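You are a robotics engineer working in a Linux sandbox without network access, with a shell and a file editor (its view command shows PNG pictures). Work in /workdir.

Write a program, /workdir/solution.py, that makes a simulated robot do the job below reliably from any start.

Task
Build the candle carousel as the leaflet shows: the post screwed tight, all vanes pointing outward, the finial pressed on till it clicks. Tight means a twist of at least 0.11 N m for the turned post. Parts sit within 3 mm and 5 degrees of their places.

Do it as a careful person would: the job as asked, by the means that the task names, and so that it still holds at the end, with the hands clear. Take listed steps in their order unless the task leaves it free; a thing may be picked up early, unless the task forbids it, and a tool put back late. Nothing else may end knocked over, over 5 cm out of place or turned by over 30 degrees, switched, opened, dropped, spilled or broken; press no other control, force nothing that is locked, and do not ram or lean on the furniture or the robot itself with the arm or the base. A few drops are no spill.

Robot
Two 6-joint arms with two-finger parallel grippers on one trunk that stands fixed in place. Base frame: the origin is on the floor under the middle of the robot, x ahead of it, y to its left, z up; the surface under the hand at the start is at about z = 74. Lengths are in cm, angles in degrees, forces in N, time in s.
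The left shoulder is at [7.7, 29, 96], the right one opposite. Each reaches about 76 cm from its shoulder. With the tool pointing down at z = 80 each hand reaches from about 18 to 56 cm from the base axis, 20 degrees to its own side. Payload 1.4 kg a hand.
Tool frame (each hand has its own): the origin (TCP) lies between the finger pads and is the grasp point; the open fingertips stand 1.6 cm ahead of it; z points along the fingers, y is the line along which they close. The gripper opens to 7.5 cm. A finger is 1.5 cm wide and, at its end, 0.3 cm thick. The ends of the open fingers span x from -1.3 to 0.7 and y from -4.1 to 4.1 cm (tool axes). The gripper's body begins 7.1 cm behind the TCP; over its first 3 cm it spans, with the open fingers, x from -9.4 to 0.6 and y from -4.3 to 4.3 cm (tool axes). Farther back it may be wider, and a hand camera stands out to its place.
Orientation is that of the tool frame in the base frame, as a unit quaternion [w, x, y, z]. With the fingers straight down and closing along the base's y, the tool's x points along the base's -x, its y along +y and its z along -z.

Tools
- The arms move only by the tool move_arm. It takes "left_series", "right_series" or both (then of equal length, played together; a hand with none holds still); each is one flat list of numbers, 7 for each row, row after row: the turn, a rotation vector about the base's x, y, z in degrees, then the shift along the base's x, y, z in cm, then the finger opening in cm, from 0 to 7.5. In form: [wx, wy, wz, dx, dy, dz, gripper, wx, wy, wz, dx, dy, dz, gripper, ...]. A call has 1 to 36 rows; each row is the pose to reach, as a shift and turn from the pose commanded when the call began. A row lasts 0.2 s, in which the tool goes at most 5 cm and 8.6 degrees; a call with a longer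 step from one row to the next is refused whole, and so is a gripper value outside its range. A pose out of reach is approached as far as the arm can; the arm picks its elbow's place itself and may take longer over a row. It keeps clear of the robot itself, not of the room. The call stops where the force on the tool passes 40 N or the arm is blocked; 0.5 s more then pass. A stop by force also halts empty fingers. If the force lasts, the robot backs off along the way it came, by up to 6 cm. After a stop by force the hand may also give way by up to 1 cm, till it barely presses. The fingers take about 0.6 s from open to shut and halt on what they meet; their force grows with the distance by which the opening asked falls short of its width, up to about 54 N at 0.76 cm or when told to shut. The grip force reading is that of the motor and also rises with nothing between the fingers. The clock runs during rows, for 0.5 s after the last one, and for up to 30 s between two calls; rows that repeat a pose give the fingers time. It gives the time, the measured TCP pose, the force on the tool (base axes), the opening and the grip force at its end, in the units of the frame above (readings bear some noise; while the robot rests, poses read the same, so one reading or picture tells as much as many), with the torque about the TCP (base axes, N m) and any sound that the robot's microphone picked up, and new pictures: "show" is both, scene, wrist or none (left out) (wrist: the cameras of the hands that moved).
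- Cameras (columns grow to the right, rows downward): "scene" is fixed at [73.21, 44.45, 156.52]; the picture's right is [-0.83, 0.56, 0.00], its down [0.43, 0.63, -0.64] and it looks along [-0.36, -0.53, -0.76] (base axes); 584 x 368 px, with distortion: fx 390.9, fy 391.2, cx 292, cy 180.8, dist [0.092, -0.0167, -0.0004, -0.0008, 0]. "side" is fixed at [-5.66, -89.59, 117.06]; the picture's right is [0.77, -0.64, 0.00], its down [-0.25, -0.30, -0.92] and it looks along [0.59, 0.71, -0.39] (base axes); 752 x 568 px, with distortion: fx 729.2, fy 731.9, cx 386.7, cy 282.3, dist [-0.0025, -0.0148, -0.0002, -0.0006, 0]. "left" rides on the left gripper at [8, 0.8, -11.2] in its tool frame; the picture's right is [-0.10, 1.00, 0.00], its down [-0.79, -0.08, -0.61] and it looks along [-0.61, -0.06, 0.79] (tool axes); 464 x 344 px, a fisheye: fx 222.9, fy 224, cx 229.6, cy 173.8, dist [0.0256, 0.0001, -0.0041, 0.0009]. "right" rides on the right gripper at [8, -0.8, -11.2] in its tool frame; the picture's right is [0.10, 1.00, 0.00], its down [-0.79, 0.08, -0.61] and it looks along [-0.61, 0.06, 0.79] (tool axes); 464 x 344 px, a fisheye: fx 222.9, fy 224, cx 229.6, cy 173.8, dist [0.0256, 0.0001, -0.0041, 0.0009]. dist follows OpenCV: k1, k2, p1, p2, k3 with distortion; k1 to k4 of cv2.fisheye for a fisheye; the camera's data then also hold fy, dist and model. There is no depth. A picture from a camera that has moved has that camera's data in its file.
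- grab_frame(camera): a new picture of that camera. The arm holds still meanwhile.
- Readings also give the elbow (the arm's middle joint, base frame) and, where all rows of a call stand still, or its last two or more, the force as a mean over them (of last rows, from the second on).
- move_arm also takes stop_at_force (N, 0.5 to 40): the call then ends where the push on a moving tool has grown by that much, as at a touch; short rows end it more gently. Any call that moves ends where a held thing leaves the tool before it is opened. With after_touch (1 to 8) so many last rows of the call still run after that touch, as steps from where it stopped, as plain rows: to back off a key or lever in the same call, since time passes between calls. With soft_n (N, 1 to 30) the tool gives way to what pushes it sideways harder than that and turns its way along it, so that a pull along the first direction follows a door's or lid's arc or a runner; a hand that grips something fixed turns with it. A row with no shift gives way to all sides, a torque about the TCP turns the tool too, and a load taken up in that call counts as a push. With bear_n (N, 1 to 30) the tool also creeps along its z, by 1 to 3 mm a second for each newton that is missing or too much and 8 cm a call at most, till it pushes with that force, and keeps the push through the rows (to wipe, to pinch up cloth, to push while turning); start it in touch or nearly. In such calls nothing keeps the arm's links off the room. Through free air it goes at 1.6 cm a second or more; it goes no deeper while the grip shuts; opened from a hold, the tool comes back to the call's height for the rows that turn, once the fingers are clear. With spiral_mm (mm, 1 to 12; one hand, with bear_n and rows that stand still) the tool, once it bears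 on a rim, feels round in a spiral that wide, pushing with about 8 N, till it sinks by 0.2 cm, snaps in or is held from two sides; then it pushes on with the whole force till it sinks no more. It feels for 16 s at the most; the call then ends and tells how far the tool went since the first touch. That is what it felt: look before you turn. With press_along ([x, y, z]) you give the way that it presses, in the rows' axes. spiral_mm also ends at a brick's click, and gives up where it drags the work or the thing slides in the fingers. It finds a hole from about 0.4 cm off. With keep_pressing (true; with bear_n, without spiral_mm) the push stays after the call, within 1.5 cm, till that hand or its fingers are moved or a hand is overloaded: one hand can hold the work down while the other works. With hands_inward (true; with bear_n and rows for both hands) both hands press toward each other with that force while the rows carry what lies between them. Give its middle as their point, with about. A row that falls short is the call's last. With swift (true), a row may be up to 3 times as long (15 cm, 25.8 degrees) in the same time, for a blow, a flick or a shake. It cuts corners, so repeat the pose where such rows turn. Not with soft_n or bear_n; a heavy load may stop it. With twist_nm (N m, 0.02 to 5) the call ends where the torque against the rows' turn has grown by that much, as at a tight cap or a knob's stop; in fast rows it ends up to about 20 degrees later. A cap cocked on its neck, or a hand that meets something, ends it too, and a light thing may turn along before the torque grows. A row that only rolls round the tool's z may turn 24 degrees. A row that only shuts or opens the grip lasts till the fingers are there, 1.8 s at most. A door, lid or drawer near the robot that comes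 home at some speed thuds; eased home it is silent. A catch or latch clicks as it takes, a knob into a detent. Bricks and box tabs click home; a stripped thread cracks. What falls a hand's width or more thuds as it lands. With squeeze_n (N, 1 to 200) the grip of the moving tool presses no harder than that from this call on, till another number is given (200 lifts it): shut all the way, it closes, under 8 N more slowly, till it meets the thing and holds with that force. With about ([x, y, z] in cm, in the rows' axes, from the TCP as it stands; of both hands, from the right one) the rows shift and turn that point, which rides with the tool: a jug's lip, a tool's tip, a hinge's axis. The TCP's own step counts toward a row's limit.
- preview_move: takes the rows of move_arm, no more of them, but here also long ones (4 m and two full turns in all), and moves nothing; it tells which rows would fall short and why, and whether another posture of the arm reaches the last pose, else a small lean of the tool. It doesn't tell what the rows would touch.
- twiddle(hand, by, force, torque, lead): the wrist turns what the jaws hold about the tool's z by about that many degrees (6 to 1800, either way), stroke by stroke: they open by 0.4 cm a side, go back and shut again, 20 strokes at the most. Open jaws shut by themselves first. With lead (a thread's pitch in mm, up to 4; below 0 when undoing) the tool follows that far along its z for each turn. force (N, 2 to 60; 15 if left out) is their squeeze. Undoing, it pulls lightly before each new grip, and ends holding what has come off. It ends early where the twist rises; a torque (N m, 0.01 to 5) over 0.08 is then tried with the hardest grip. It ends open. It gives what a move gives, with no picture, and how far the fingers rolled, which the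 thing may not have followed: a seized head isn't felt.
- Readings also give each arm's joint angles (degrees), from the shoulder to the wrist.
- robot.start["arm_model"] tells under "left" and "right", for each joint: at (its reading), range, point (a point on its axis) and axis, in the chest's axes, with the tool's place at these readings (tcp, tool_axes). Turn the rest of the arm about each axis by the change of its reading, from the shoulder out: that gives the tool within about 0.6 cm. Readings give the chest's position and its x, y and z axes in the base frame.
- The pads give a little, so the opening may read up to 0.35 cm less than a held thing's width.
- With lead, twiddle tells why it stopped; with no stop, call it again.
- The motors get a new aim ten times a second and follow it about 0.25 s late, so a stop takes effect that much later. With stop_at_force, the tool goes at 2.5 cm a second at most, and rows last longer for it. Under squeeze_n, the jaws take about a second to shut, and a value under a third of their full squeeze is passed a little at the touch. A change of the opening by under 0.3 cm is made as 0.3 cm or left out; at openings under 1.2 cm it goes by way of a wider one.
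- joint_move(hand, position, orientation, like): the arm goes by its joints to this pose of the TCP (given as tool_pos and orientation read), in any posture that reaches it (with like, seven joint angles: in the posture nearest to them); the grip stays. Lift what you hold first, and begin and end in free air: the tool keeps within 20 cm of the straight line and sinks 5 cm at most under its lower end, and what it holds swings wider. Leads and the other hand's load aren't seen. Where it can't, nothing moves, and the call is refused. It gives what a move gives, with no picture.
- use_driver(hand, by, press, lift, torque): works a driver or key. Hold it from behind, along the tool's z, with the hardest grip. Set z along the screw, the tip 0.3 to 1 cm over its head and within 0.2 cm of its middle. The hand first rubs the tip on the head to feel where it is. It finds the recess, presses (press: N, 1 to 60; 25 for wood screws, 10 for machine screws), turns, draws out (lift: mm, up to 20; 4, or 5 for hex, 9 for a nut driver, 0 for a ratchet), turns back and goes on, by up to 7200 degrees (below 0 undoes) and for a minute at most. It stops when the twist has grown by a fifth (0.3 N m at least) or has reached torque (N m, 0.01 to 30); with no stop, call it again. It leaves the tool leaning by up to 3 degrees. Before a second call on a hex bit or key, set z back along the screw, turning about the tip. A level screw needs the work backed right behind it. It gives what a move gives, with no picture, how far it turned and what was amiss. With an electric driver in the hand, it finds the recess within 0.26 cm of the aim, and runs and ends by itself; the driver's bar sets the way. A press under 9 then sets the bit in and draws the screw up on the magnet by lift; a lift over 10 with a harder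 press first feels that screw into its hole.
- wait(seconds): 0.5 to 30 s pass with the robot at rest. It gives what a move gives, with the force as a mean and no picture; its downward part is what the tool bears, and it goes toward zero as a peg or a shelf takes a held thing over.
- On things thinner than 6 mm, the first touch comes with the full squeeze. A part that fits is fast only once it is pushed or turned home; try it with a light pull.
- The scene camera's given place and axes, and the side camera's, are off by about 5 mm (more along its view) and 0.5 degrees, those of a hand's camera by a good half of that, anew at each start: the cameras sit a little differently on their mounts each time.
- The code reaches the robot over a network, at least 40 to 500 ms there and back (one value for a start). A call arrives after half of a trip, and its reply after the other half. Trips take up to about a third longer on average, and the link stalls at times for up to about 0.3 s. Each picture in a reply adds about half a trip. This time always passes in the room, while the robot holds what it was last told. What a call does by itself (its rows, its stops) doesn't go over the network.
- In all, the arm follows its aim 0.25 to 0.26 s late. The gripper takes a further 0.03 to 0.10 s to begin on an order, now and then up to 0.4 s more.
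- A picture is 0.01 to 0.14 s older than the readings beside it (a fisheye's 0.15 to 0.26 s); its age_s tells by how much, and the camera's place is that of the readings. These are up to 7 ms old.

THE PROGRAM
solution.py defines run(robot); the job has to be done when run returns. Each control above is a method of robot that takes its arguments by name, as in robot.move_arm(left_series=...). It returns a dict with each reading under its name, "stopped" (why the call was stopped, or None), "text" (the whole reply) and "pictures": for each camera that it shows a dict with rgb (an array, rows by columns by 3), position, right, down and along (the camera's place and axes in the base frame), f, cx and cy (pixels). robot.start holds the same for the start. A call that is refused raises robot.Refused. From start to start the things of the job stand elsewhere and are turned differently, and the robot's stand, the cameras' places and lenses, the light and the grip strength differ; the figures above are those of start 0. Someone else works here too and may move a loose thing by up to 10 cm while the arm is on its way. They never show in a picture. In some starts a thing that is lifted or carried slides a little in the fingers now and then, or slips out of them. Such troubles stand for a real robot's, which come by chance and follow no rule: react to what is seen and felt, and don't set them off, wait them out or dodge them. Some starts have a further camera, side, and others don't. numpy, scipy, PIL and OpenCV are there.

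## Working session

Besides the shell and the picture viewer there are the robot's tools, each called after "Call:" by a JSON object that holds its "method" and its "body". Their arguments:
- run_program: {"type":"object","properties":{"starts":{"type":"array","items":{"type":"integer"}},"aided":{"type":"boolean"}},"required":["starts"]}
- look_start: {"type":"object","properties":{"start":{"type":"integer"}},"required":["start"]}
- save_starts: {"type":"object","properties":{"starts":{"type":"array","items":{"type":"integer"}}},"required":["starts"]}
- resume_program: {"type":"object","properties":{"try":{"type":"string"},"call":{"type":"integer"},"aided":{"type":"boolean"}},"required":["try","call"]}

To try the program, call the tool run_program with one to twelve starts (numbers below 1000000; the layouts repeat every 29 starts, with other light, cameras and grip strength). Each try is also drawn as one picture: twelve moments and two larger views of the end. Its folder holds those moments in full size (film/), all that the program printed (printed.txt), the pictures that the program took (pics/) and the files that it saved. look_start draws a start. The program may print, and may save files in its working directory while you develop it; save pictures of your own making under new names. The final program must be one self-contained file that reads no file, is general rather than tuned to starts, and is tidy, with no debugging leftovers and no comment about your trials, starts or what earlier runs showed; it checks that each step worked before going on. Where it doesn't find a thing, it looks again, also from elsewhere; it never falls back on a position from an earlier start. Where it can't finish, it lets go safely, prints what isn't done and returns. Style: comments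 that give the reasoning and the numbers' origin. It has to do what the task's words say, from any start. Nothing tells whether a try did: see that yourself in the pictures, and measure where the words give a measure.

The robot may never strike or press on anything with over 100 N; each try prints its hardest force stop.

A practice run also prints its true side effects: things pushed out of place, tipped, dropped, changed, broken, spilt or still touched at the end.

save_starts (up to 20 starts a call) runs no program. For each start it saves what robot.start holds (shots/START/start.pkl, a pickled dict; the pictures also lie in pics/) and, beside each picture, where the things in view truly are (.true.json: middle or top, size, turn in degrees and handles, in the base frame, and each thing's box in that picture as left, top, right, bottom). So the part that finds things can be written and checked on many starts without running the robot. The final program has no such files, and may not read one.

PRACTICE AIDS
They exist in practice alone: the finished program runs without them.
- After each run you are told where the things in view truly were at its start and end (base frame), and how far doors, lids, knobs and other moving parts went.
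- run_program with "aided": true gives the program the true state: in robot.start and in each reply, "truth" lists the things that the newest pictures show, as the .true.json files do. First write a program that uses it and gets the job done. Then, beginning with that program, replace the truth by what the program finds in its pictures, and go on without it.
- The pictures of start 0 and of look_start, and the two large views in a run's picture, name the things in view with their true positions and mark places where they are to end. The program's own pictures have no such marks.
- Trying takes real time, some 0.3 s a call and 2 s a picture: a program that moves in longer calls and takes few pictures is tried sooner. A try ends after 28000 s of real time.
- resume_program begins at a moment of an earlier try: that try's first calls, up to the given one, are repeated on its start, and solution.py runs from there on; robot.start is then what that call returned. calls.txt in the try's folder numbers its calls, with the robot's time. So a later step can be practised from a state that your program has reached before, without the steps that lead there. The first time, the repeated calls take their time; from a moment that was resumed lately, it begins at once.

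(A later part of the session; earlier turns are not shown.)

```bash
cd /workdir && cat src/60_cell.py
```

```text
# ---------------------------------------------------------------------------------------------
# The work cell: moving the arms among the things, and taking pictures of them.
# ---------------------------------------------------------------------------------------------

SWEEP = np.array([0.75, 0.7, 0.6, 0.42, 0.3, 0.2])  # cm that the hand sweeps for each joint's degree
REST = np.array([-8.0, -5, 95, 72, 90, 0])          # joints with the hand raised, out to its own side
BERTH = 1.3                                         # cm kept from everything on the way


class Cell:
    def __init__(self, robot):
        self.robot = robot
        self.arms = [Arm(name, robot.start) for name in SIDES]
        self.bench, self.parts = None, []
        self.clutter = Solids.around()      # what was seen but is none of the parts
        self.tries = {}                     # for each kind, the failures with the one that was last lost
        self.clicked = False
        self.random = np.random.default_rng(0)
        self.lens = View(robot.start["pictures"]["left"], *self.arms)

    def other(self, arm):
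        return self.arms[arm is self.arms[0]]

    def the(self, kind):
        return next(t for t in self.parts if t.kind == kind)

    def things(self):
        return [self.bench] + self.parts

    def obstacles(self, arm=None, but=()):
        """All that the arm could touch, the other arm included, less the things named."""
        solids = [TRUNK, self.clutter] + [t.solids() for t in self.parts if t not in but and not (arm and arm.held is t)]
        if self.bench is None:      # till the bench is found, keep high and near
            solids.append(Solids.around(box((15, 100), (-90, 90), (70, 85)), box((56, 100), (-90, 90), (70, 104)),
                                        box((0, 100), (50, 90), (70, 160))))
        else:
            solids += [self.bench.furniture()] + [self.bench.solids()] * (self.bench not in but)
        return Solids.join(solids + ([self.other(arm).solids()] if arm else []))

    @staticmethod
    def load(arm):
        return None if arm.held is None else carried(arm.held.in_hand, arm.held.shape.skin)

    @staticmethod
    def room(arm, joints, scene, gap=None, load=None):
        """How far the arm, at each of these joint angles, stays from the scene, the bench top and itself."""
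        balls = arm.spheres(joints, gap, load)
        F = arm.frames(joints)
        hand = moved(F[-1], np.array([(8, 0, -11.2), (0, 0, 0), (-4.4, 0, -7)]))
        upper, fore = moved(inverse(F[1]), hand), moved(inverse(F[2]), hand)
        to_upper = norm(upper - np.clip(upper, 0, [0, 0, UPPER_ARM])).min(-1) - 10
        to_fore = norm(fore - np.clip(fore, [0, 0, FOREARM[2]], FOREARM)).min(-1) - 7
        return np.min([scene.clearance(balls), (balls[..., 2] - balls[..., 3]).min(-1) - TABLE, to_upper, to_fore], 0)

    # ----- moving -----

    def note(self, reply):
        self.clicked |= any(sound in str(reply.get("heard")) for sound in ("snap", "click"))
        for arm in self.arms:
            arm.take(reply)
            if arm.held is not None:
                arm.held.pose = arm.pose @ arm.held.in_hand
        return reply

    def send(self, arm, aims, **options):
        """Play these aims. A stop sets both arms' aims to where they are; a row that falls short
        leaves this arm's somewhere on the way."""
        aims = arm.rows(aims)
        for at in range(0, len(aims), ROWS):
            reply = self.note(self.robot.move_arm(**arm.series(aims[at:at + ROWS]), **options))
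            arm.aim = aims[at:at + ROWS][-1]
            if reply["stopped"] or "out of reach" in reply["text"]:
                trace("STOP", arm.aim, arm.read, said(reply))
                if reply["stopped"]:
                    self.other(arm).relax()
                self.renew_aim(arm)
                raise Stopped(f"the {arm.name} arm was stopped: {reply['stopped'] or 'out of reach'}")
        return reply

    def renew_aim(self, arm):
        """Rows count from the commanded pose; a joint move to where the arm stands makes that known again."""
        arm.relax()
        for aim in (arm.read, np.clip(arm.read, *PLAN_RANGE)):
            T = links(arm.side, aim)[-1]
            x, y, z, w = Rotation.from_matrix(T[:3, :3]).as_quat()
            with suppress(self.robot.Refused):
                self.note(self.robot.joint_move(hand=arm.name, position=T[:3, 3].tolist(), orientation=[w, x, y, z],
                                                like=np.insert(aim, 2, 0).tolist()))
                arm.aim, arm.adrift = aim, False
                trace("renewed", aim, arm.read)
                return
        arm.adrift = True

    def follow(self, arm, path, learn=True, push=0.0, **options):
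        """Go through these true joint angles, one for each row, pushing down with so many newtons."""
        if not np.isfinite(path).all():
            raise Failed(f"the {arm.name} arm can't reach that far")
        before = arm.joints
        aims, way, run = arm.aims_for(path)
        strain = arm.strain_for(path, -push * UP)
        ramp = np.minimum(np.arange(1, len(path) + 1) / min(len(path), 5), 1)[:, None]
        aims += ramp * strain + (1 - ramp) * arm.strain
        arm.strain = strain[-1]
        reply = self.send(arm, np.vstack([aims, aims[-1]]), **options)
        # The gears' play is taken up in the way that a joint last truly moved.
        arm.play = np.where(run > 0.8, way, np.clip(arm.play + (arm.joints - before) / 0.12, -1, 1))
        miss = path[-1] - arm.joints
        if learn and not push:      # friction differs from start to start, so the leads are kept up to date
            miss = np.clip(miss, -0.6, 0.6) * (run > 0.8)
            arm.lead += miss * np.where(WAYS == way, 0.25, 0.1)
            arm.lead = WAYS * np.clip(WAYS * arm.lead, 0, 2.2 * FRICTION)
        self.note(reply)
        return reply

    def glide(self, arm, T, step=0.5, **options):
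        """Take the tool straight to the pose T."""
        way = numbers(inverse(arm.pose) @ T)
        path = arm.solve(between(arm.pose, T, max(2, int(np.ceil(max(norm(way[3:]), norm(way[:3]) / 5) / step)))))
        if spare_range(path).min() < -5:
            raise Failed(f"the {arm.name} arm can't reach that far")
        return self.follow(arm, path, **options)

    def trim(self, arm, T, point=np.zeros(3), within=(0.6, 0.6, 1.0, 0.06, 0.06, 0.1), tries=4):
        """Bring a point of the tool to where it is at the tool pose T, within the given turns and
        shifts (base axes). A joint that moves lands about 0.14 degrees off, so each try uses those
        few joints that promise the least error."""
        for attempt in range(tries + 1):
            now = moved(arm.pose, point[None])[0]
            error = np.r_[numbers(T @ inverse(arm.pose))[:3], moved(T, point[None])[0] - now] / within
            if np.abs(error).max() < 1 or attempt == tries:
                return
            points, axes = joint_axes(arm.side, arm.joints)
            J = np.c_[axes, np.radians(np.cross(axes, now - points))].T / np.array(within)[:, None]
            choices = []
            for used in np.stack(grid(*[(False, True)] * 6), -1)[1:]:
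                step = np.zeros(6)
                step[used] = np.linalg.lstsq(J[:, used], error, rcond=None)[0]
                stuck = np.maximum(0.25 - np.abs(step), 0)      # a short step may not break away at all
                choices.append((norm(error - J @ step) ** 2 + (used * (0.14 ** 2 + stuck ** 2) * (J * J).sum(0)).sum(), step))
            step = min(choices, key=lambda choice: choice[0])[1]
            self.follow(arm, arm.joints + np.outer([0.1, 0.55, 1], step), learn=False)

    def route(self, arm, goal, scene, berth):
        """Joint angles, row by row, on a free way to the goal; None if there is none."""
        start, load = arm.joints, self.load(arm)
        ends = np.array([start, goal])
        end_room = self.room(arm, ends, scene, load=load) - 0.1

        def leg(a, b):
            q = a + np.linspace(0, 1, int(np.abs(b - a) @ SWEEP / 1.5) + 2)[:, None] * (b - a)
            room = self.room(arm, q, scene, load=load)
            need = np.minimum((end_room + 0.12 * np.abs(q[:, None] - ends) @ SWEEP).min(1), berth)
            return (q, room) if (room >= need).all() else None

        def free(q):
            q = np.clip(q[spare_range(q) > -15], *PLAN_RANGE)
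            return q[self.room(arm, q, scene, load=load) > berth] if len(q) else q

        def way_out(q):
            """Small steps from a tight place toward more room and height."""
            steps = [q]
            for _ in range(14):
                near = np.clip(self.random.normal(steps[-1], 0.45 / SWEEP, (70, 6)), *PLAN_RANGE)
                room = self.room(arm, near, scene, load=load)
                steps.append(near[np.argmax(room + 0.1 * arm.frames(near)[-1][:, 2, 3])])
                if room.max() > 2.5:
                    break
            return steps[1:]

        T = arm.frames(ends)[-1]
        vias = [arm.solve(shift(z=z) @ T @ shift(z=-back)) for z, back in ((4, 0), (9, 0), (15, 0), (0, 5), (6, 7))]
        vias = np.vstack(vias + [ends - [0, lift, 0, 0, 0, 0] for lift in (10, 22, 35)] + [arm.trail])
        nodes, legs = ends, {}
        for stage in range(4):      # straight, then by the likely places, then by more and more drawn ones
            if stage == 1:
                nodes = np.vstack([nodes, free(np.vstack([vias, REST]))])
            elif stage:
                outs = way_out(start) + way_out(goal)
                drawn = self.random.normal(self.random.choice(np.vstack([vias, ends, ends]), 70 * stage - 80), 12 * berth)
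                nodes = np.vstack([nodes, outs, free(drawn)])
            tight = 1 / (np.maximum(self.room(arm, nodes, scene, load=load), 0) + 0.3)  # long legs from there seldom work
            apart = cdist(nodes * SWEEP, nodes * SWEEP)
            cost, close = apart * (0.3 + np.maximum.outer(tight, tight)) + 2, np.exp(-(apart / 10) ** 2)
            for _ in range(40):
                # A leg that is blocked also speaks against the legs that run close by it.
                weights = cost.copy()
                for (a, b), found in legs.items():
                    if found is None:
                        weights += 12 * np.outer(close[a], close[b])
                for pair, found in legs.items():
                    weights[pair] = 0 if found is None else cost[pair]
                came_from, chain = dijkstra(weights, indices=0, return_predecessors=True)[1], [1]
                while chain[0] > 0:
                    chain.insert(0, came_from[chain[0]])
                if chain[0] < 0:
                    break
                for pair in zip(chain, chain[1:]):
                    if pair not in legs:
                        legs[pair] = leg(*nodes[list(pair)])
                    if legs[pair] is None:
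                        break
                else:
                    return self.paced(*(np.concatenate([legs[p][k] for p in zip(chain, chain[1:])]) for k in (0, 1)), load)
        return None

    @staticmethod
    def paced(q, room, load):
        """Rows along a way: the lagging joints cut corners, so they are short where room is scarce."""
        gone = np.r_[0, np.cumsum(np.abs(np.diff(q, axis=0)) @ SWEEP + 1e-9)]
        stride = np.minimum(0.8 + 2.0 * np.maximum(ndimage.minimum_filter1d(room, 7), 0), 7 if load is None else 5)
        stride = np.minimum(stride, np.minimum(2 + gone, 0.8 + 0.6 * (gone[-1] - gone)))
        rows = np.r_[0, np.cumsum(np.diff(gone) / stride[1:])]
        at = np.linspace(0, rows[-1], int(rows[-1]) + 2)[1:]
        return np.stack([np.interp(at, rows, angles) for angles in q.T], -1)

    def travel(self, arm, goal, but=()):
        """Go to these joint angles by a free way. Tells whether there was one."""
        scene = self.obstacles(arm, but)
        for berth in (BERTH, BERTH / 3):
            path = self.route(arm, goal, scene, berth)
            if path is not None:
                break
        else:
            return False
        arm.trail = path[::-2][:8]
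        self.follow(arm, path)
        if np.abs(arm.joints - goal) @ SWEEP > 6:
            self.renew_aim(arm)
            raise Failed(f"the {arm.name} arm fell short of its goal")
        return True

    def rest(self, arm):
        if np.abs(arm.joints - REST) @ SWEEP > 5 and not self.travel(arm, REST):
            raise Failed(f"the {arm.name} arm has no free way back")

    # ----- looking -----

    def snap(self, arm):
        picture = self.robot.grab_frame(camera=arm.name)["pictures"][arm.name]
        return View(picture, arm, self.other(arm))

    def in_sight(self, cameras, points):
        """What each camera pose tells of each point, if that lies where the hand leaves the picture free."""
        P = moved(inverse(cameras), points)
        uv = self.lens.project(P)
        across, down = np.moveaxis((uv - self.lens.centre) / self.lens.focal, -1, 0)
        free = self.lens.framed(P, uv, 30) & ((down < -0.15) | (np.abs(across) > 0.62 + 0.7 * down))
        return tells_of(points - cameras[:, None, :3, 3]) * free[..., None, None]

    def viewpoint(self, arm, points, known, distance, unhidden=None, shun=()):
        """Move the arm's camera to where it adds most to what is known of the points.

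        known holds an information matrix for each point and is brought up to date. With unhidden,
        solids, a point counts only where these leave it in sight; such looks are hard to come by,
        so the picture's sides are tried too, and the best are refined. shun is kept clear of."""
        draw, scene = self.random.uniform, Solids.join([self.obstacles(arm), *shun])
        floor = known + 0.02 * np.eye(3)

        def sees(cameras):
            if unhidden is None:
                return np.ones((len(cameras), len(points)))
            return np.reshape([~unhidden.hide(points, eye) for eye in cameras[:, :3, 3]], (-1, len(points)))

        def drawn(count, across, down):
            eyes = (shift(*points[self.random.integers(len(points), size=700)].T) @ turn(Z, draw(0, 360, 700))
                    @ turn(Y, draw(5, 82, 700)) @ shift(z=draw(*distance, 700)) @ turn(X, 180))
            chance = sees(eyes).mean(1) ** 2 + 1e-9
            eyes = eyes[self.random.choice(len(eyes), count, p=chance / chance.sum())] @ turn(Z, draw(0, 360, count))
            return arm.solve(eyes @ turn(Y, draw(*across, count)) @ turn(X, draw(*down, count)) @ inverse(arm.camera))

        def ranked(joints, most):
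            joints = joints[spare_range(joints) > 0][:most]
            if len(joints):
                joints = joints[self.room(arm, joints, scene, load=self.load(arm)) > 2.2]
            cameras = arm.frames(joints)[-1] @ arm.camera
            tells = self.in_sight(cameras, points) * sees(cameras)[..., None, None]
            gain = (np.linalg.slogdet(floor + tells)[1] - np.linalg.slogdet(floor)[1]).sum(1)
            worth = (gain * (1 - 0.0012 * np.abs(joints - arm.joints) @ SWEEP)
                     * (norm(cameras[:, :3, 3] - points.mean(0)) > distance[0]))
            return [(worth[k], joints[k], tells[k]) for k in np.argsort(-worth)[:8] if worth[k] > 0]

        if unhidden is None:
            best = ranked(drawn(4000, (-22, 22), (-32, -12)), 400)
        else:
            best = []
            for _ in range(3):
                best = best or ranked(drawn(16000, (-56, 56), (-34, 16)), 1500)
            for spread_by in (7, 4) if best else ():
                near = np.repeat([joints for _, joints, _ in best], 200 // len(best), 0)
                best = sorted(best + ranked(self.random.normal(near, spread_by), 200), key=lambda b: -b[0])[:8]
        for _, joints, tells in best:
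            if self.travel(arm, joints):
                known += tells
                return True
        return False
```

```bash
cd /workdir && pkill -f replay.py; cat src/40_shapes.py src/50_vision.py
```

```text
# ---------------------------------------------------------------------------------------------
# The parts' shapes. Their sizes were measured by fitting these models to many calibrated pictures.
# ---------------------------------------------------------------------------------------------

SMOOTH, CREASE, RIM = range(3)      # a smooth edge shows only as an outline; a rim is a hole's


class Shape:
    """Edges to look for in pictures, convex solids, and points on the skin."""

    def __init__(self, spacing=0.3):
        self.spacing, self.edges, self.clouds = spacing, [], []

    def edge(self, points, along, face, other_face, sharp):
        self.edges.append(np.hstack(np.broadcast_arrays(points, along, face, other_face)
                                    + (np.full((len(points), 1), sharp),)))

    def ring(self, centre, radius, face, other_face, sharp):
        """A circle round z; its two faces' normals are given as (outward, upward)."""
        out = circle(1, 0, max(12, int(2 * np.pi * radius / self.spacing)), 0.5)
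        self.edge(centre + radius * out, np.cross(UP, out), face[0] * out + face[1] * UP,
                  other_face[0] * out + other_face[1] * UP, sharp)
        return self

    def turned(self, *profile):
        """A body of revolution from its (radius, z) profile, bottom to top."""
        profile = np.array(profile, float)
        rise = np.diff(profile, axis=0)
        face = unit(np.c_[rise[:, 1], -rise[:, 0]])
        for k in range(1, len(rise)):
            self.ring(profile[k, 1] * UP, profile[k, 0], face[k - 1], face[k], int(face[k - 1] @ face[k] < 0.7))
        for k in np.flatnonzero(rise[:, 1] > 0.01):
            count = max(1, int(norm(rise[k]) / self.spacing))
            for part in (np.arange(count) + 0.5) / count:
                self.edge(circle(*(profile[k] + part * rise[k]), 32), circle(*unit(rise[k]), 32),
                          circle(*face[k], 32, -0.5), circle(*face[k], 32, 0.5), SMOOTH)
            self.clouds.append(np.vstack([circle(*profile[k]), circle(*profile[k + 1])]))
        return self

    def prism(self, corners, z0, z1, T=np.eye(4)):
        """A convex outline, counter-clockwise, raised from z0 to z1 and then moved by T."""
        corners = np.c_[corners, np.zeros(len(corners))] @ T[:3, :3].T + T[:3, 3]
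        up, sides = T[:3, 2], np.roll(corners, -1, 0) - corners
        faces, thick = unit(np.cross(sides, up)), z1 - z0 > 0.5
        for k, side in enumerate(sides):
            count = max(2, int(norm(side) / self.spacing))
            line = corners[k] + (np.arange(count)[:, None] + 0.5) / count * side
            self.edge(line + z0 * up, unit(side), faces[k], -up, int(thick))
            self.edge(line + z1 * up, unit(side), faces[k], up, int(thick))
            if thick:
                heights = z0 + (np.arange(4)[:, None] + 0.5) / 4 * (z1 - z0)
                self.edge(corners[k] + heights * up, up, faces[k - 1], faces[k], CREASE)
        self.clouds.append(np.vstack([corners + z0 * up, corners + z1 * up]))
        return self

    def block(self, half_x, half_y, z0, z1, T=np.eye(4)):
        return self.prism([(-half_x, -half_y), (half_x, -half_y), (half_x, half_y), (-half_x, half_y)], z0, z1, T)

    def round_holes(self, poses, radius):
        for T in poses:
            self.ring(T[:3, 3], radius, (0, 1), (-1, 0), RIM)
        return self

    def square_holes(self, poses, half):
        for T in (poses[:, None] @ turn(Z, [0, 90, 180, 270])).reshape(-1, 4, 4):
            self.edge(moved(T, box((half,), (-half / 2, 0, half / 2), (0,))), T[:3, 1], UP, -T[:3, 0], RIM)
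        return self

    def done(self, steel_from=np.inf):
        edges = np.vstack(self.edges)
        self.points, self.along, self.face, self.other_face = np.split(edges[:, :12], 4, axis=1)
        self.sharp = edges[:, 12].astype(int)
        self.solids = Solids.around(*self.clouds)
        _, one_per_cell = np.unique(np.round(self.points / 0.6), axis=0, return_index=True)
        self.skin = spheres(self.points[one_per_cell])
        self.middle = (self.points.min(0) + self.points.max(0)) / 2
        self.size = norm(self.points - self.middle).max()
        halo = self.points + 0.8 * unit(self.face + self.other_face)
        self.halo = spread(halo[self.solids.clearance(spheres(halo)[:, None]) > 0.55], 50)
        self.marks = spread(self.points[self.points[:, 2] < steel_from], 40)     # steel mirrors the mat
        return self


BASE_TOP, STUD_TOP, POST_SHOULDER, POST_TIP = 1.7, 3.0, 14.17, 16.76
HUB_TOP, HUB_BOSS, HUB_PIN, PEG = 1.8, 3.9, 4.75, 1.43
DISH, CUP_FLOOR, CUP_TOP = 1.12, 1.4, 3.25
BASE_HOLES = turn(Z, 45 + 90 * np.arange(4)) @ shift(7.2, 0, BASE_TOP)
HUB_HOLES = turn(Z, 60 * np.arange(6)) @ shift(3.1, 0, HUB_TOP)
DROOP = shift(z=0.1) @ turn(Y, 2.7)     # how a vane rests in its hole
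# A vane's origin is the top of its peg, its x runs along the blade, which is pitched about x.
BLADE = shift(z=0.83) @ turn(X, 31.5)
BLADE_OUTLINE = [(0.69, -0.52), (6.58, -2.07), (7.77, -1.48), (8.27, 0), (7.77, 1.48), (6.58, 2.07), (0.69, 0.52)]
# The bench's origin is the middle of its front edge. Three racks are screwed to it.
BENCH_DEPTH, BENCH_HALF_WIDTH = 66.9, 64.8
RACKS = ((shift(10.8, -28.8), 1.8, 15.0, 2.1), (shift(10.8, 28.8), 2.0, 13.5, 1.5), (shift(19.8, 28.8), 1.8, 13.5, 2.1))
VANE_RACK_HOLES = shift(10.8, -28.8 + 5.2 * (np.arange(6) - 2.5), 2.1)
SOCKET_RACK_HOLES = shift(10.8, 28.8 + 7.2 * (np.arange(4) - 1.5), 1.5)
TAPER_RACK_SEATS = shift(19.81, 28.79 + 7.21 * (np.arange(4) - 1.5), 0.6)
# What must only be kept clear of: the goods along the bench's back, the walls behind and left of
# it, and the leaflet, which leans back on a stand (its origin is the middle of its foot).
WALLS = Solids.around(box((54, 70), (-70, 70), (0, 13)), box((BENCH_DEPTH, 90), (-80, 80), (0, 90)),
                      box((-40, 90), (BENCH_HALF_WIDTH + 3, 90), (0, 90)))
LEAFLET_HALF_WIDTH = 21.2
LEAFLET = Solids.around(np.vstack([box((0, 20.6), (-21.5, 21.5), (0,)), box((16.3,), (-21.5, 21.5), (28,))]))


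def bench_shape():
    shape = Shape(0.7)
    for T, half_x, half_y, height in RACKS:
        shape.block(half_x, half_y, 0, height, T)
    front = box((0,), np.linspace(-60, 60, 100), (0,))
    shape.edge(front, np.eye(3)[Y], UP, unit([0.01, 0, -1]), SMOOTH)
    return shape.square_holes(VANE_RACK_HOLES, 0.54).round_holes(SOCKET_RACK_HOLES, 1.02).done()


SHAPES = {
    "bench": bench_shape(),
    "base": Shape(0.5).turned((0, 0), (9.5, 0), (9.5, BASE_TOP), (0, BASE_TOP))
                      .turned((0.23, BASE_TOP), (0.23, STUD_TOP), (0, STUD_TOP)).round_holes(BASE_HOLES, 0.92).done(1.8),
    "hub": Shape().turned((0, 0), (4.2, 0), (4.2, HUB_TOP), (1.19, HUB_TOP), (1.19, HUB_BOSS), (0.38, HUB_BOSS),
                          (0.38, HUB_PIN), (0, HUB_PIN)).square_holes(HUB_HOLES, 0.54).done(),
    "post": Shape().turned((0, 0), (2.09, 0), (2.09, 1.42), (0.88, 3.01), (1.31, 4.93), (1.32, 11.15), (0.99, 12.33),
                           (1.07, 13.4), (0.23, POST_SHOULDER), (0.22, POST_TIP), (0, POST_TIP)).done(14),
    "vane": Shape().block(0.69, 0.59, 0, 1.72).block(0.47, 0.47, -PEG, 0).prism(BLADE_OUTLINE, -0.1, 0.1, BLADE).done(),
    "socket": Shape().turned((0, 0), (0.85, 0), (0.85, DISH), (1.75, DISH), (1.87, 1.32), (0.88, 1.2), (0.88, 3.05),
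                             (0.93, CUP_TOP), (0, CUP_TOP)).round_holes([shift(z=CUP_TOP)], 0.78).done(),
    "taper": Shape().turned((0, 0), (0.68, 0), (0.68, 5.55), (0.47, 6.4), (0.12, 6.75), (0, 6.75)).done(),
    "finial": Shape().turned((0, 0), (1.04, 0), (1.16, 1.55), (1.07, 2.05), (0.68, 2.9), (0.42, 3.4), (0.04, 4.0),
                             (0, 4.0)).done(),
}
COUNTS = {"base": 1, "hub": 1, "post": 1, "taper": 4, "socket": 4, "finial": 1, "vane": 6}
# How parts come to lie on the bench top, as the pictures show them.
LIES = {"vane": shift(z=0.69) @ turn(Y, -8) @ turn(X, -82.5), "post": shift(z=2.08) @ turn(Y, 95),
        "finial": shift(z=1.47) @ turn(Y, 102), "taper": shift(z=0.68) @ turn(Y, 90)}
# Halfway stops for righting what has been overturned. The hub is let go aslant, and falls flat.
TIPPED = {"socket": (shift(z=0.67) @ turn(Y, 52), shift(z=2.25) @ turn(Y, 116)), "hub": (shift(z=2.3) @ turn(Y, 33),)}


# Doubts about a pose: tilts and turn in degrees, shifts in cm. In a grip (tool axes) the pads
# settle one shift and two turns; the rest can slide.
STANDING, LYING = np.array([0.03, 0.03, 8, 0.5, 0.5, 0.004]), np.array([6, 6, 8, 0.5, 0.5, 0.3])
GRIPPED, GAUGED = np.array([0.8, 6, 0.8, 0.25, 0.012, 0.25]), np.array([0.2, 0.3, 0.2, 0.01, 0.005, 0.01])
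CARRIED = np.array([0.8, 1, 0.8, 0.05, 0.012, 0.05])    # for the hand's own camera, which sees no depth
SEATED = np.array([0.6, 0.6, 0.6, 0.06, 0.06, 0.06])


class Thing:
    def __init__(self, kind, pose):
        self.kind, self.shape, self.pose = kind, SHAPES[kind], pose
        self.in_hand = None     # its pose in the tool frame while a hand holds it
        self.host, self.seat = None, None   # what it is fitted to, and its pose in that one's frame
        self.anchor = None      # where a grip, seat or rack should have it; repeated fits can't stray from that
        self.tries = 0          # how often handling it has failed

    @property
    def middle(self):
        return moved(self.pose, self.shape.middle[None])[0]

    @property
    def tilt(self):
        return angle(self.pose[:3, 2], UP)

    @property
    def doubt(self):
        """How far it may be from where it is thought to be, as six spreads (see adjust)."""
        if self.in_hand is not None:       # the finial is round both ways, so the pads don't square it up
            return GRIPPED * ((8, 1, 8, 1, 2, 1) if self.kind == "finial" else 1)
        if self.host or self.anchor is not None:       # the hub is free to spin, and vanes rattle
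            return SEATED * {"hub": (2, 2, 12, 1, 1, 1), "vane": (3, 3, 3, 2, 2, 2)}.get(self.kind, (2, 2, 2, 1.5, 1.5, 1))
        return STANDING if self.tilt < 1 and abs(self.pose[2, 3] - TABLE) < 0.1 else LYING

    def other_guesses(self):
        """Where else it may have got to, each as a list of (thing, attribute, value)."""
        if self.in_hand is not None:        # swung about the pads' middle, and slid or sunk between them
            sunk = np.outer((0.8, 1.3, 1.8), -(self.pose @ inverse(self.in_hand))[2, 0:3:2])
            slid = [shift(x, 0, 1 + z) @ turn(Y, swing) @ shift(z=-1) @ self.in_hand for swing in (0, 12, -12, 25, -25)
                    for x, z in ((0, 0), (0.5, 0), (-0.5, 0), (0, 0.5), (0, 1.0), *sunk)]
            return [[(self, "in_hand", T), (self, "anchor", T)] for T in slid]
        if self.host:
            return [[(hub, "seat", hub.seat @ turn(Z, spin))] for hub in self.line() if hub.kind == "hub"
                    for spin in (3, -3, 7, -7, 12, -12, 18, -18, 26, -26)]
        middle = shift(*self.middle)
        return [[(self, "pose", shift(x, y) @ middle @ turn(Z, yaw) @ inverse(middle) @ self.pose)]
                for x, y, yaw in zip(*grid((-1, 0, 1), (-1, 0, 1), (-12, 12))) if self.anchor is None]

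    def solids(self):
        return self.shape.solids.at(self.pose)

    def line(self):
        """Itself, what it is fitted to, and so on down."""
        return [self] + (self.host.line() if self.host else [])


class Bench(Thing):
    leaflet = None      # its pose in the bench's frame

    def furniture(self):
        return Solids.join([WALLS, LEAFLET.at(self.leaflet)]).at(self.pose)

    def height_of(self, thing):
        """How high a thing's lowest point is over the bench top; what hangs over the edge doesn't count."""
        points = moved(inverse(self.pose) @ thing.pose, thing.shape.points)
        return points[points[:, 0] > 0, 2].min(initial=np.inf)


def carry_along(things):
    """Let fitted parts follow their hosts."""
    for thing in sorted(things, key=lambda t: len(t.line())):
        if thing.host:
            thing.pose = thing.host.pose @ thing.seat


# ---------------------------------------------------------------------------------------------
# Seeing: the shapes' edges are laid over the hand cameras' pictures and shifted till they fit.
# ---------------------------------------------------------------------------------------------

# How far a camera may be from where the calibrated arm puts it, in degrees and cm.
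CAMERA_DOUBT = np.array([0.15, 0.15, 0.15, 0.08, 0.08, 0.08])


class View:
    """One picture of a hand camera, with the state of the robot when it was taken."""

    def __init__(self, picture, arm, other_arm):
        self.image = cv2.GaussianBlur(np.ascontiguousarray(picture["rgb"][..., :3]), (0, 0), 0.6)
        self.focal = np.array([picture["f"], picture.get("fy", picture["f"])])
        self.centre, self.dist = np.array([picture["cx"], picture["cy"]]), np.array(picture["dist"], float)
        self.arm, self.read, self.play, self.gap = arm, arm.read.copy(), arm.play.copy(), arm.gap
        self.fix, self.slip = arm.fix, np.zeros(6)
        self.place()
        robot = Solids.join([arm.solids(camera=False, margin=0), other_arm.solids(margin=0), TRUNK])
        self.robot = robot.at(inverse(arm.pose @ arm.camera))

    def place(self):
        self.model = self.fix @ self.arm.camera_for(self.read, self.play, self.arm.errors)
        self.pose = self.model @ motion(self.slip)

    def project(self, P):
        """Pixels for points in the camera's frame (OpenCV's fisheye model)."""
        r = np.hypot(P[..., 0], P[..., 1]) + 1e-9
        t = np.arctan2(r, P[..., 2])
        t2, k = np.minimum(t * t, 2.5), self.dist
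        bend = t * (1 + t2 * (k[0] + t2 * (k[1] + t2 * (k[2] + t2 * k[3]))))
        return P[..., :2] * (bend / r)[..., None] * self.focal + self.centre

    def framed(self, P, uv, margin=4):
        """Whether points lie in the picture and in the lens' sharp circle, 66 degrees round."""
        size = np.array(self.image.shape[1::-1])
        return ((uv > margin) & (uv < size - 1 - margin)).all(-1) & (P[..., 2] > (0.39 + margin / 300) * norm(P))

    def sample(self, uv):
        """Colours at pixels (rows, columns, 2)."""
        uv = uv.astype(np.float32)
        return cv2.remap(self.image, uv[..., 0], uv[..., 1], cv2.INTER_LINEAR,
                         borderMode=cv2.BORDER_REPLICATE).astype(np.float32)

    def colours(self, points):
        """The colours at points of the room, and whether each is in the picture, clear of the robot."""
        P = moved(inverse(self.pose), points)
        uv = self.project(P)
        seen = self.framed(P, uv)
        seen[seen] = ~self.robot.hide(P[seen], np.zeros(3))
        pixel = np.where(seen[:, None], uv + 0.5, 0).astype(int)
        return self.image[pixel[:, 1], pixel[:, 0]].astype(np.float32), seen

    def open_mat(self):
        """For each pixel, how many pixels off the nearest one is that doesn't show the mat."""
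        rgb = self.image.astype(np.float32)
        mat = cv2.morphologyEx(is_mat(rgb).astype(np.uint8), cv2.MORPH_CLOSE, np.ones((2, 2), np.uint8))
        # A blade seen edge-on blends with the mat, but shows as a thin line that is warmer.
        mat[cv2.morphologyEx(cv2.GaussianBlur(warmth(rgb), (0, 0), 0.7), cv2.MORPH_TOPHAT, np.ones((5, 5))) > 0.04] = 0
        across, down = np.radians(grid(np.arange(-70, 71, 1.5), np.arange(-54, 55, 1.5)))
        off = np.hypot(across, down)
        rays = 150 * np.c_[np.sinc(off / np.pi) * across, np.sinc(off / np.pi) * down, np.cos(off)]
        for u, v in self.project(rays[self.robot.hide(rays, np.zeros(3))]):    # black plastic can look blue
            cv2.circle(mat, (int(u), int(v)), 9, 0, -1)
        return cv2.distanceTransform(mat, cv2.DIST_L2, 3)

    def outline(self, thing, scene):
        """The thing's visible edges: their points (camera frame), pixels, outward normals, and
        which of them lie on its outline."""
        shape, A = thing.shape, inverse(self.pose) @ thing.pose
        sight = unit(inverse(A)[:3, 3] - shape.points)
        a, b = (sight * shape.face).sum(1), (sight * shape.other_face).sum(1)
        outer = (a * b < 0) & (shape.sharp != RIM)
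        k = np.flatnonzero(outer | ((shape.sharp == CREASE) & (a > 0.1) & (b > 0.1)) | ((shape.sharp == RIM) & (a > 0.3)))
        P = moved(A, shape.points[k] + 0.04 * sight[k])
        uv = self.project(P)
        keep = self.framed(P, uv)
        keep[keep] = ~self.robot.hide(P[keep], np.zeros(3))
        keep[keep] = ~scene.hide(moved(self.pose, P[keep]), self.pose[:3, 3])
        k, P, uv = k[keep], P[keep], uv[keep]
        along = unit(self.project(P + 0.02 * shape.along[k] @ A[:3, :3].T) - uv)
        normal = np.c_[along[:, 1], -along[:, 0]]
        outward = self.project(P + 0.02 * unit(shape.face[k] + shape.other_face[k]) @ A[:3, :3].T) - uv
        return P, uv, normal * np.where((normal * outward).sum(1) < 0, -1, 1)[:, None], outer[k]

    def edges(self, uv, normal, outer, reach, red=False):
        """How far along each normal the picture's edge lies, and how clear it is (0 to 1).

        Beyond 3 pixels the nearest edge is often a wrong one, so the outline is first shifted as a
        whole to where it meets most."""
        steps = np.arange(-reach - 2, reach + 3)
        line = uv[:, None] + normal[:, None] * steps[:, None]
        aside = 0.8 * np.c_[normal[:, 1], -normal[:, 0]][:, None]
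        a, b = self.sample(line + aside), self.sample(line - aside)
        colour = (a + b) / 2
        step = norm(colour[:, 2:] - colour[:, :-2])
        clear = np.maximum(step - norm(a - b)[:, 1:-1] - 3, 0)[:, 1:-1]
        clear = clear / (clear + 10) * ~(outer[:, None] & is_mat(colour[:, :-4]) & is_mat(colour[:, 1:-3]))
        if red:     # nothing else is red, so a taper's outline can be told from all edges near it
            inside, outside = redness(colour[:, :-4]), redness(colour[:, 4:])
            clear = np.maximum(clear, 0.5) * np.clip((inside - np.maximum(outside, 0.2) - 0.04) / 0.08, 0, 1) * outer[:, None]
            step = np.maximum(redness(colour[:, :-2]) - redness(colour[:, 2:]), 0) * step
        steps, rows, expected = steps[2:-2], np.arange(len(uv)), np.zeros(len(uv))
        if reach > 3:
            moves = np.stack(grid(steps, steps), -1)
            moves = moves[norm(moves) <= reach]
            met = clear[rows, np.rint(moves @ normal.T).astype(int) + reach].mean(1)
            expected = normal @ moves[np.argmax(met * (1 - 0.25 * (norm(moves) / reach) ** 2))]
        peak = (step[:, 1:-1] >= step[:, :-2]) & (step[:, 1:-1] >= step[:, 2:])
        score = clear * peak * np.exp(-0.5 * ((steps - expected[:, None]) / min(2.0, reach / 2)) ** 2)
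        k = score.argmax(1)
        before, at, after = step[rows, k], step[rows, k + 1], step[rows, k + 2]
        offset = steps[k] + np.clip(0.5 * (before - after) / np.minimum(before - 2 * at + after, -1e-6), -0.5, 0.5)
        agrees = 1 / (1 + ((offset - expected) / min(2.0, reach / 2.5)) ** 2) ** 2
        return offset, (clear * peak)[rows, k], agrees

    def slopes(self, P, normal):
        """Pixels along the normals for each cm that the points move (camera frame)."""
        uv = self.project(P)
        return np.stack([((self.project(P + 1e-3 * e) - uv) * normal).sum(1) * 1e3 for e in np.eye(3)], 1)


def warmth(rgb):
    return (rgb[..., 0] - rgb[..., 2]) / (rgb[..., 0] + rgb[..., 2] + 15)


def is_mat(rgb):
    """The bench's mat is blue and all the parts are warm; this holds in shade and under a colour cast."""
    return warmth(rgb) < -0.06


def redness(rgb):
    """About 0.5 on a taper, and 0.2 at most on wood and brass."""
    return (rgb[..., 0] - rgb[..., 1]) / (rgb[..., 0] + rgb[..., 1] + 6)


def twist_slopes(F, points, slopes):
    """How the edges move for a small motion() in the frame F."""
    local = slopes @ F[:3, :3]
    return np.c_[np.radians(np.cross(moved(inverse(F), points), local)), local]


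def support(views, thing, scene):
    """The share of a thing's visible edges that the pictures bear out, and how many there are."""
    found = total = 0
    for view in views:
        _, uv, normal, outer = view.outline(thing, scene)
        if len(uv):
            offset, clear, _ = view.edges(uv, normal, outer, 2, thing.kind == "taper")
            weight = np.where(outer, 1.0, 0.4)      # a crease shows only in a favourable light
            found += (weight * np.minimum(clear * 2.5, 1) * np.exp(-0.5 * (offset / 0.9) ** 2)).sum()
            total += weight.sum()
    return found / max(total, 1e-9), total


def adjust(views, doubts, things, reaches, landmarks=(), beliefs=None, camera_doubt=CAMERA_DOUBT):
    """Fit the poses of the things in doubts, and the cameras' own, to the pictures' edges.

    doubts gives each such thing's six spreads; landmarks count as known; things may hide others.
    With beliefs, {arm: (mean, information)}, the arms' errors are fitted too; with no camera_doubt
    the cameras stay as they are. Each of the reaches is one round's search range in pixels."""
    free, arms = list(doubts), list(beliefs or ())
    first = 6 * (len(views) + len(free))
    holder = {view.arm.held: k for k, view in enumerate(views) if view.arm.held is not None}
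    # A held thing moves in the tool's frame, a fitted one in its host's, any other in the room's.
    kept_as = {t: "in_hand" if t in holder else "seat" if t.host else "pose" for t in free}
    start = {t: getattr(t, kept_as[t]) if t.anchor is None else t.anchor for t in free}
    pivot = {t: np.eye(4) if t in holder else shift(*moved(start[t], t.shape.middle[None])[0]) for t in free}
    state = np.reshape([numbers(inverse(pivot[t]) @ getattr(t, kept_as[t]) @ inverse(start[t]) @ pivot[t])
                        for t in free], (-1, 6))

    def place():
        for view in views:
            view.place()
        for t, x in zip(free, state):
            setattr(t, kept_as[t], pivot[t] @ motion(x) @ inverse(pivot[t]) @ start[t])
        for t, k in holder.items():
            t.pose = views[k].pose @ inverse(views[k].arm.camera) @ t.in_hand
        carry_along(things)

    place()
    for reach in reaches:
        H = np.zeros((first + 30 * len(arms),) * 2)
        g = np.zeros(len(H))
        scene = Solids.join(t.solids() for t in things)
        for k, view in enumerate(views):
            own = 6 * k + np.arange(6)
            if view.arm in arms:
                nudged = view.fix @ view.arm.camera_for(view.read, view.play, view.arm.errors + 1e-3 * np.eye(30))
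                chain = numbers(inverse(view.model) @ nudged).T * 1e3
            outlines = {t: view.outline(t, scene) for t in free + list(landmarks)
                        if t.shape.size > 6 or angle(t.middle - view.pose[:3, 3], view.pose[:3, 2]) < 75}
            for t, (P, uv, normal, outer) in outlines.items():
                if len(P) < 6:
                    continue
                offset, clear, agrees = view.edges(uv, normal, outer, reach, t.kind == "taper")
                # Half a pixel of noise; neighbours along an edge err alike, so many count as few.
                weight = clear * agrees * min(1, (80 if t.shape.size > 8 else 40) / len(P)) / 0.5 ** 2
                for rival in (r for r in outlines if (r in holder) != (t in holder) and len(outlines[r][0])):
                    # Where a held part's edge runs close by another, the two are easily mixed up.
                    close = (cdist(uv, outlines[rival][1]) < 4.5) & (np.abs(normal @ outlines[rival][2].T) > 0.8)
                    weight[close.any(1)] *= 0.05
                points, slopes = moved(view.pose, P), view.slopes(P, normal) @ view.pose[:3, :3].T
                blocks = [(own, -twist_slopes(view.pose, points, slopes))]
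                if view.arm in arms:
                    blocks.append((first + 30 * arms.index(view.arm) + np.arange(30), blocks[0][1] @ chain))
                if t in holder:
                    blocks.append((6 * holder[t] + np.arange(6), twist_slopes(views[holder[t]].pose, points, slopes)))
                for mover in (m for m in t.line() if m in doubts):
                    F = mover.pose @ inverse(getattr(mover, kept_as[mover])) @ pivot[mover]
                    blocks.append((6 * (len(views) + free.index(mover)) + np.arange(6), twist_slopes(F, points, slopes)))
                index, J = np.concatenate([b[0] for b in blocks]), np.hstack([b[1] for b in blocks])
                # Blur and light swell or shrink an outline by some 0.4 pixels, which says nothing of
                # the distance; so that share of the misfit is taken out.
                swell = weight * outer / np.sqrt(weight @ outer + 0.4 ** -2)
                np.add.at(H, np.ix_(index, index), J.T @ (J * weight[:, None]) - np.outer(swell @ J, swell @ J))
                np.add.at(g, index, J.T @ (weight * offset - swell * (swell @ offset)))
        now = np.concatenate([view.slip for view in views] + list(state))
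        if camera_doubt is None:
            now[:6 * len(views)] = 0
        spreads = [np.full(6, 1e-5) if camera_doubt is None else camera_doubt] * len(views)
        firm = np.concatenate(spreads + [doubts[t] for t in free]) ** -2.0
        firm /= 1 + (now ** 2 * firm) / 16      # a belief that proves far off is given up by degrees
        H[np.arange(first), np.arange(first)] += firm
        g[:first] -= firm * now
        for k, arm in enumerate(arms):
            part = slice(first + 30 * k, first + 30 * k + 30)
            H[part, part] += beliefs[arm][1]
            g[part] -= beliefs[arm][1] @ (arm.errors - beliefs[arm][0])
        step = np.linalg.solve(H, g)
        for k, view in enumerate(views):
            view.slip = view.slip + step[6 * k:6 * k + 6]
        state += step[6 * len(views):first].reshape(len(free), 6)
        for k, arm in enumerate(arms):
            arm.errors = arm.errors + step[first + 30 * k:first + 30 * k + 30]
        place()


def seat_from_fingers(views):
    """How the camera sits on its hand, from the outline of the dark fingers in its pictures.

    Returns a belief about the arm's errors, as a mean and an information matrix."""
    outer = [(0.63, 0.17, 1.51), (0.63, 0.67, -1.27), (0.63, 2.13, -4.8)]
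    inner = [(-0.69, 0, 1.51), (-1.84, 0, 0.23), (-4.03, 0, -3.2)]
    lines = [(*pair, 10, (0, 1, 0)) for pair in zip(outer, outer[1:])] + [((0.56, 0.05, 1.51), (0.56, 0.2, 1.51), 3, UP)]
    lines += [(*pair, 9, (-1, 0, 0)) for pair in zip(inner, inner[1:])]
    model = np.array([(np.add(a, part * np.subtract(b, a)), unit(np.subtract(b, a)), out)
                      for a, b, count, out in lines for part in (np.arange(count) + 0.5) / count])
    seat, prior = np.zeros(6), np.diag(ERROR_SPREAD[SEAT] ** -2.0)
    for reach in (18, 18, 18, 18, 8, 8, 8, 4, 4, 4):
        H, g = prior.copy(), -prior @ seat
        for view in views:
            edge = model + np.array([[0, view.gap / 2, 0], [0, 0, 0], [0, 0, 0]])
            edge = np.vstack([edge, edge * [1, -1, 1]])
            A = inverse(view.arm.mount @ motion(seat))
            P = moved(A, edge[:, 0])
            uv = view.project(P)
            along, out = (view.project(P + 0.02 * edge[:, k] @ A[:3, :3].T) - uv for k in (1, 2))
            normal = unit(np.c_[along[:, 1], -along[:, 0]])
            normal *= np.sign((normal * out).sum(1))[:, None]
            steps, rows = np.arange(-reach, reach + 1), np.arange(len(P))
            colour = view.sample(uv[:, None] + normal[:, None] * np.arange(-reach - 4, reach + 5)[:, None])
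            light, tinted = colour.max(2), np.ptp(colour, axis=2) > 14
            rise = light[:, 2:] - light[:, :-2]
            fits = (rise[:, 3:-3] >= np.maximum(rise[:, 2:-4], rise[:, 4:-2])) & ~tinted[:, :-8] & tinted[:, 8:]
            score = (fits & (light[:, :-8] < 100)) * np.clip(rise[:, 3:-3], 0, 40) * np.exp(-(steps / reach) ** 2 * 1.5)
            k = score.argmax(1)
            before, at, after = rise[rows, k + 2], rise[rows, k + 3], rise[rows, k + 4]
            offset = steps[k] + np.clip(0.5 * (before - after) / np.minimum(before - 2 * at + after, -1e-6), -0.5, 0.5)
            weight = (score.max(1) > 0) * np.clip((at - 8) / 15, 0, 1) / (1 + (offset * 3 / reach) ** 2) ** 2
            weight /= 0.3 ** 2 * len(views)
            J = -twist_slopes(np.eye(4), P, view.slopes(P, normal))
            H += J.T @ (J * weight[:, None])
            g += J.T @ (weight * offset)
        seat += np.linalg.solve(H, g)
    mean, information = USUAL_ERRORS.copy(), np.diag(ERROR_SPREAD ** -2.0)
    mean[SEAT], information[SEAT, SEAT] = seat, H
    return mean, information
```

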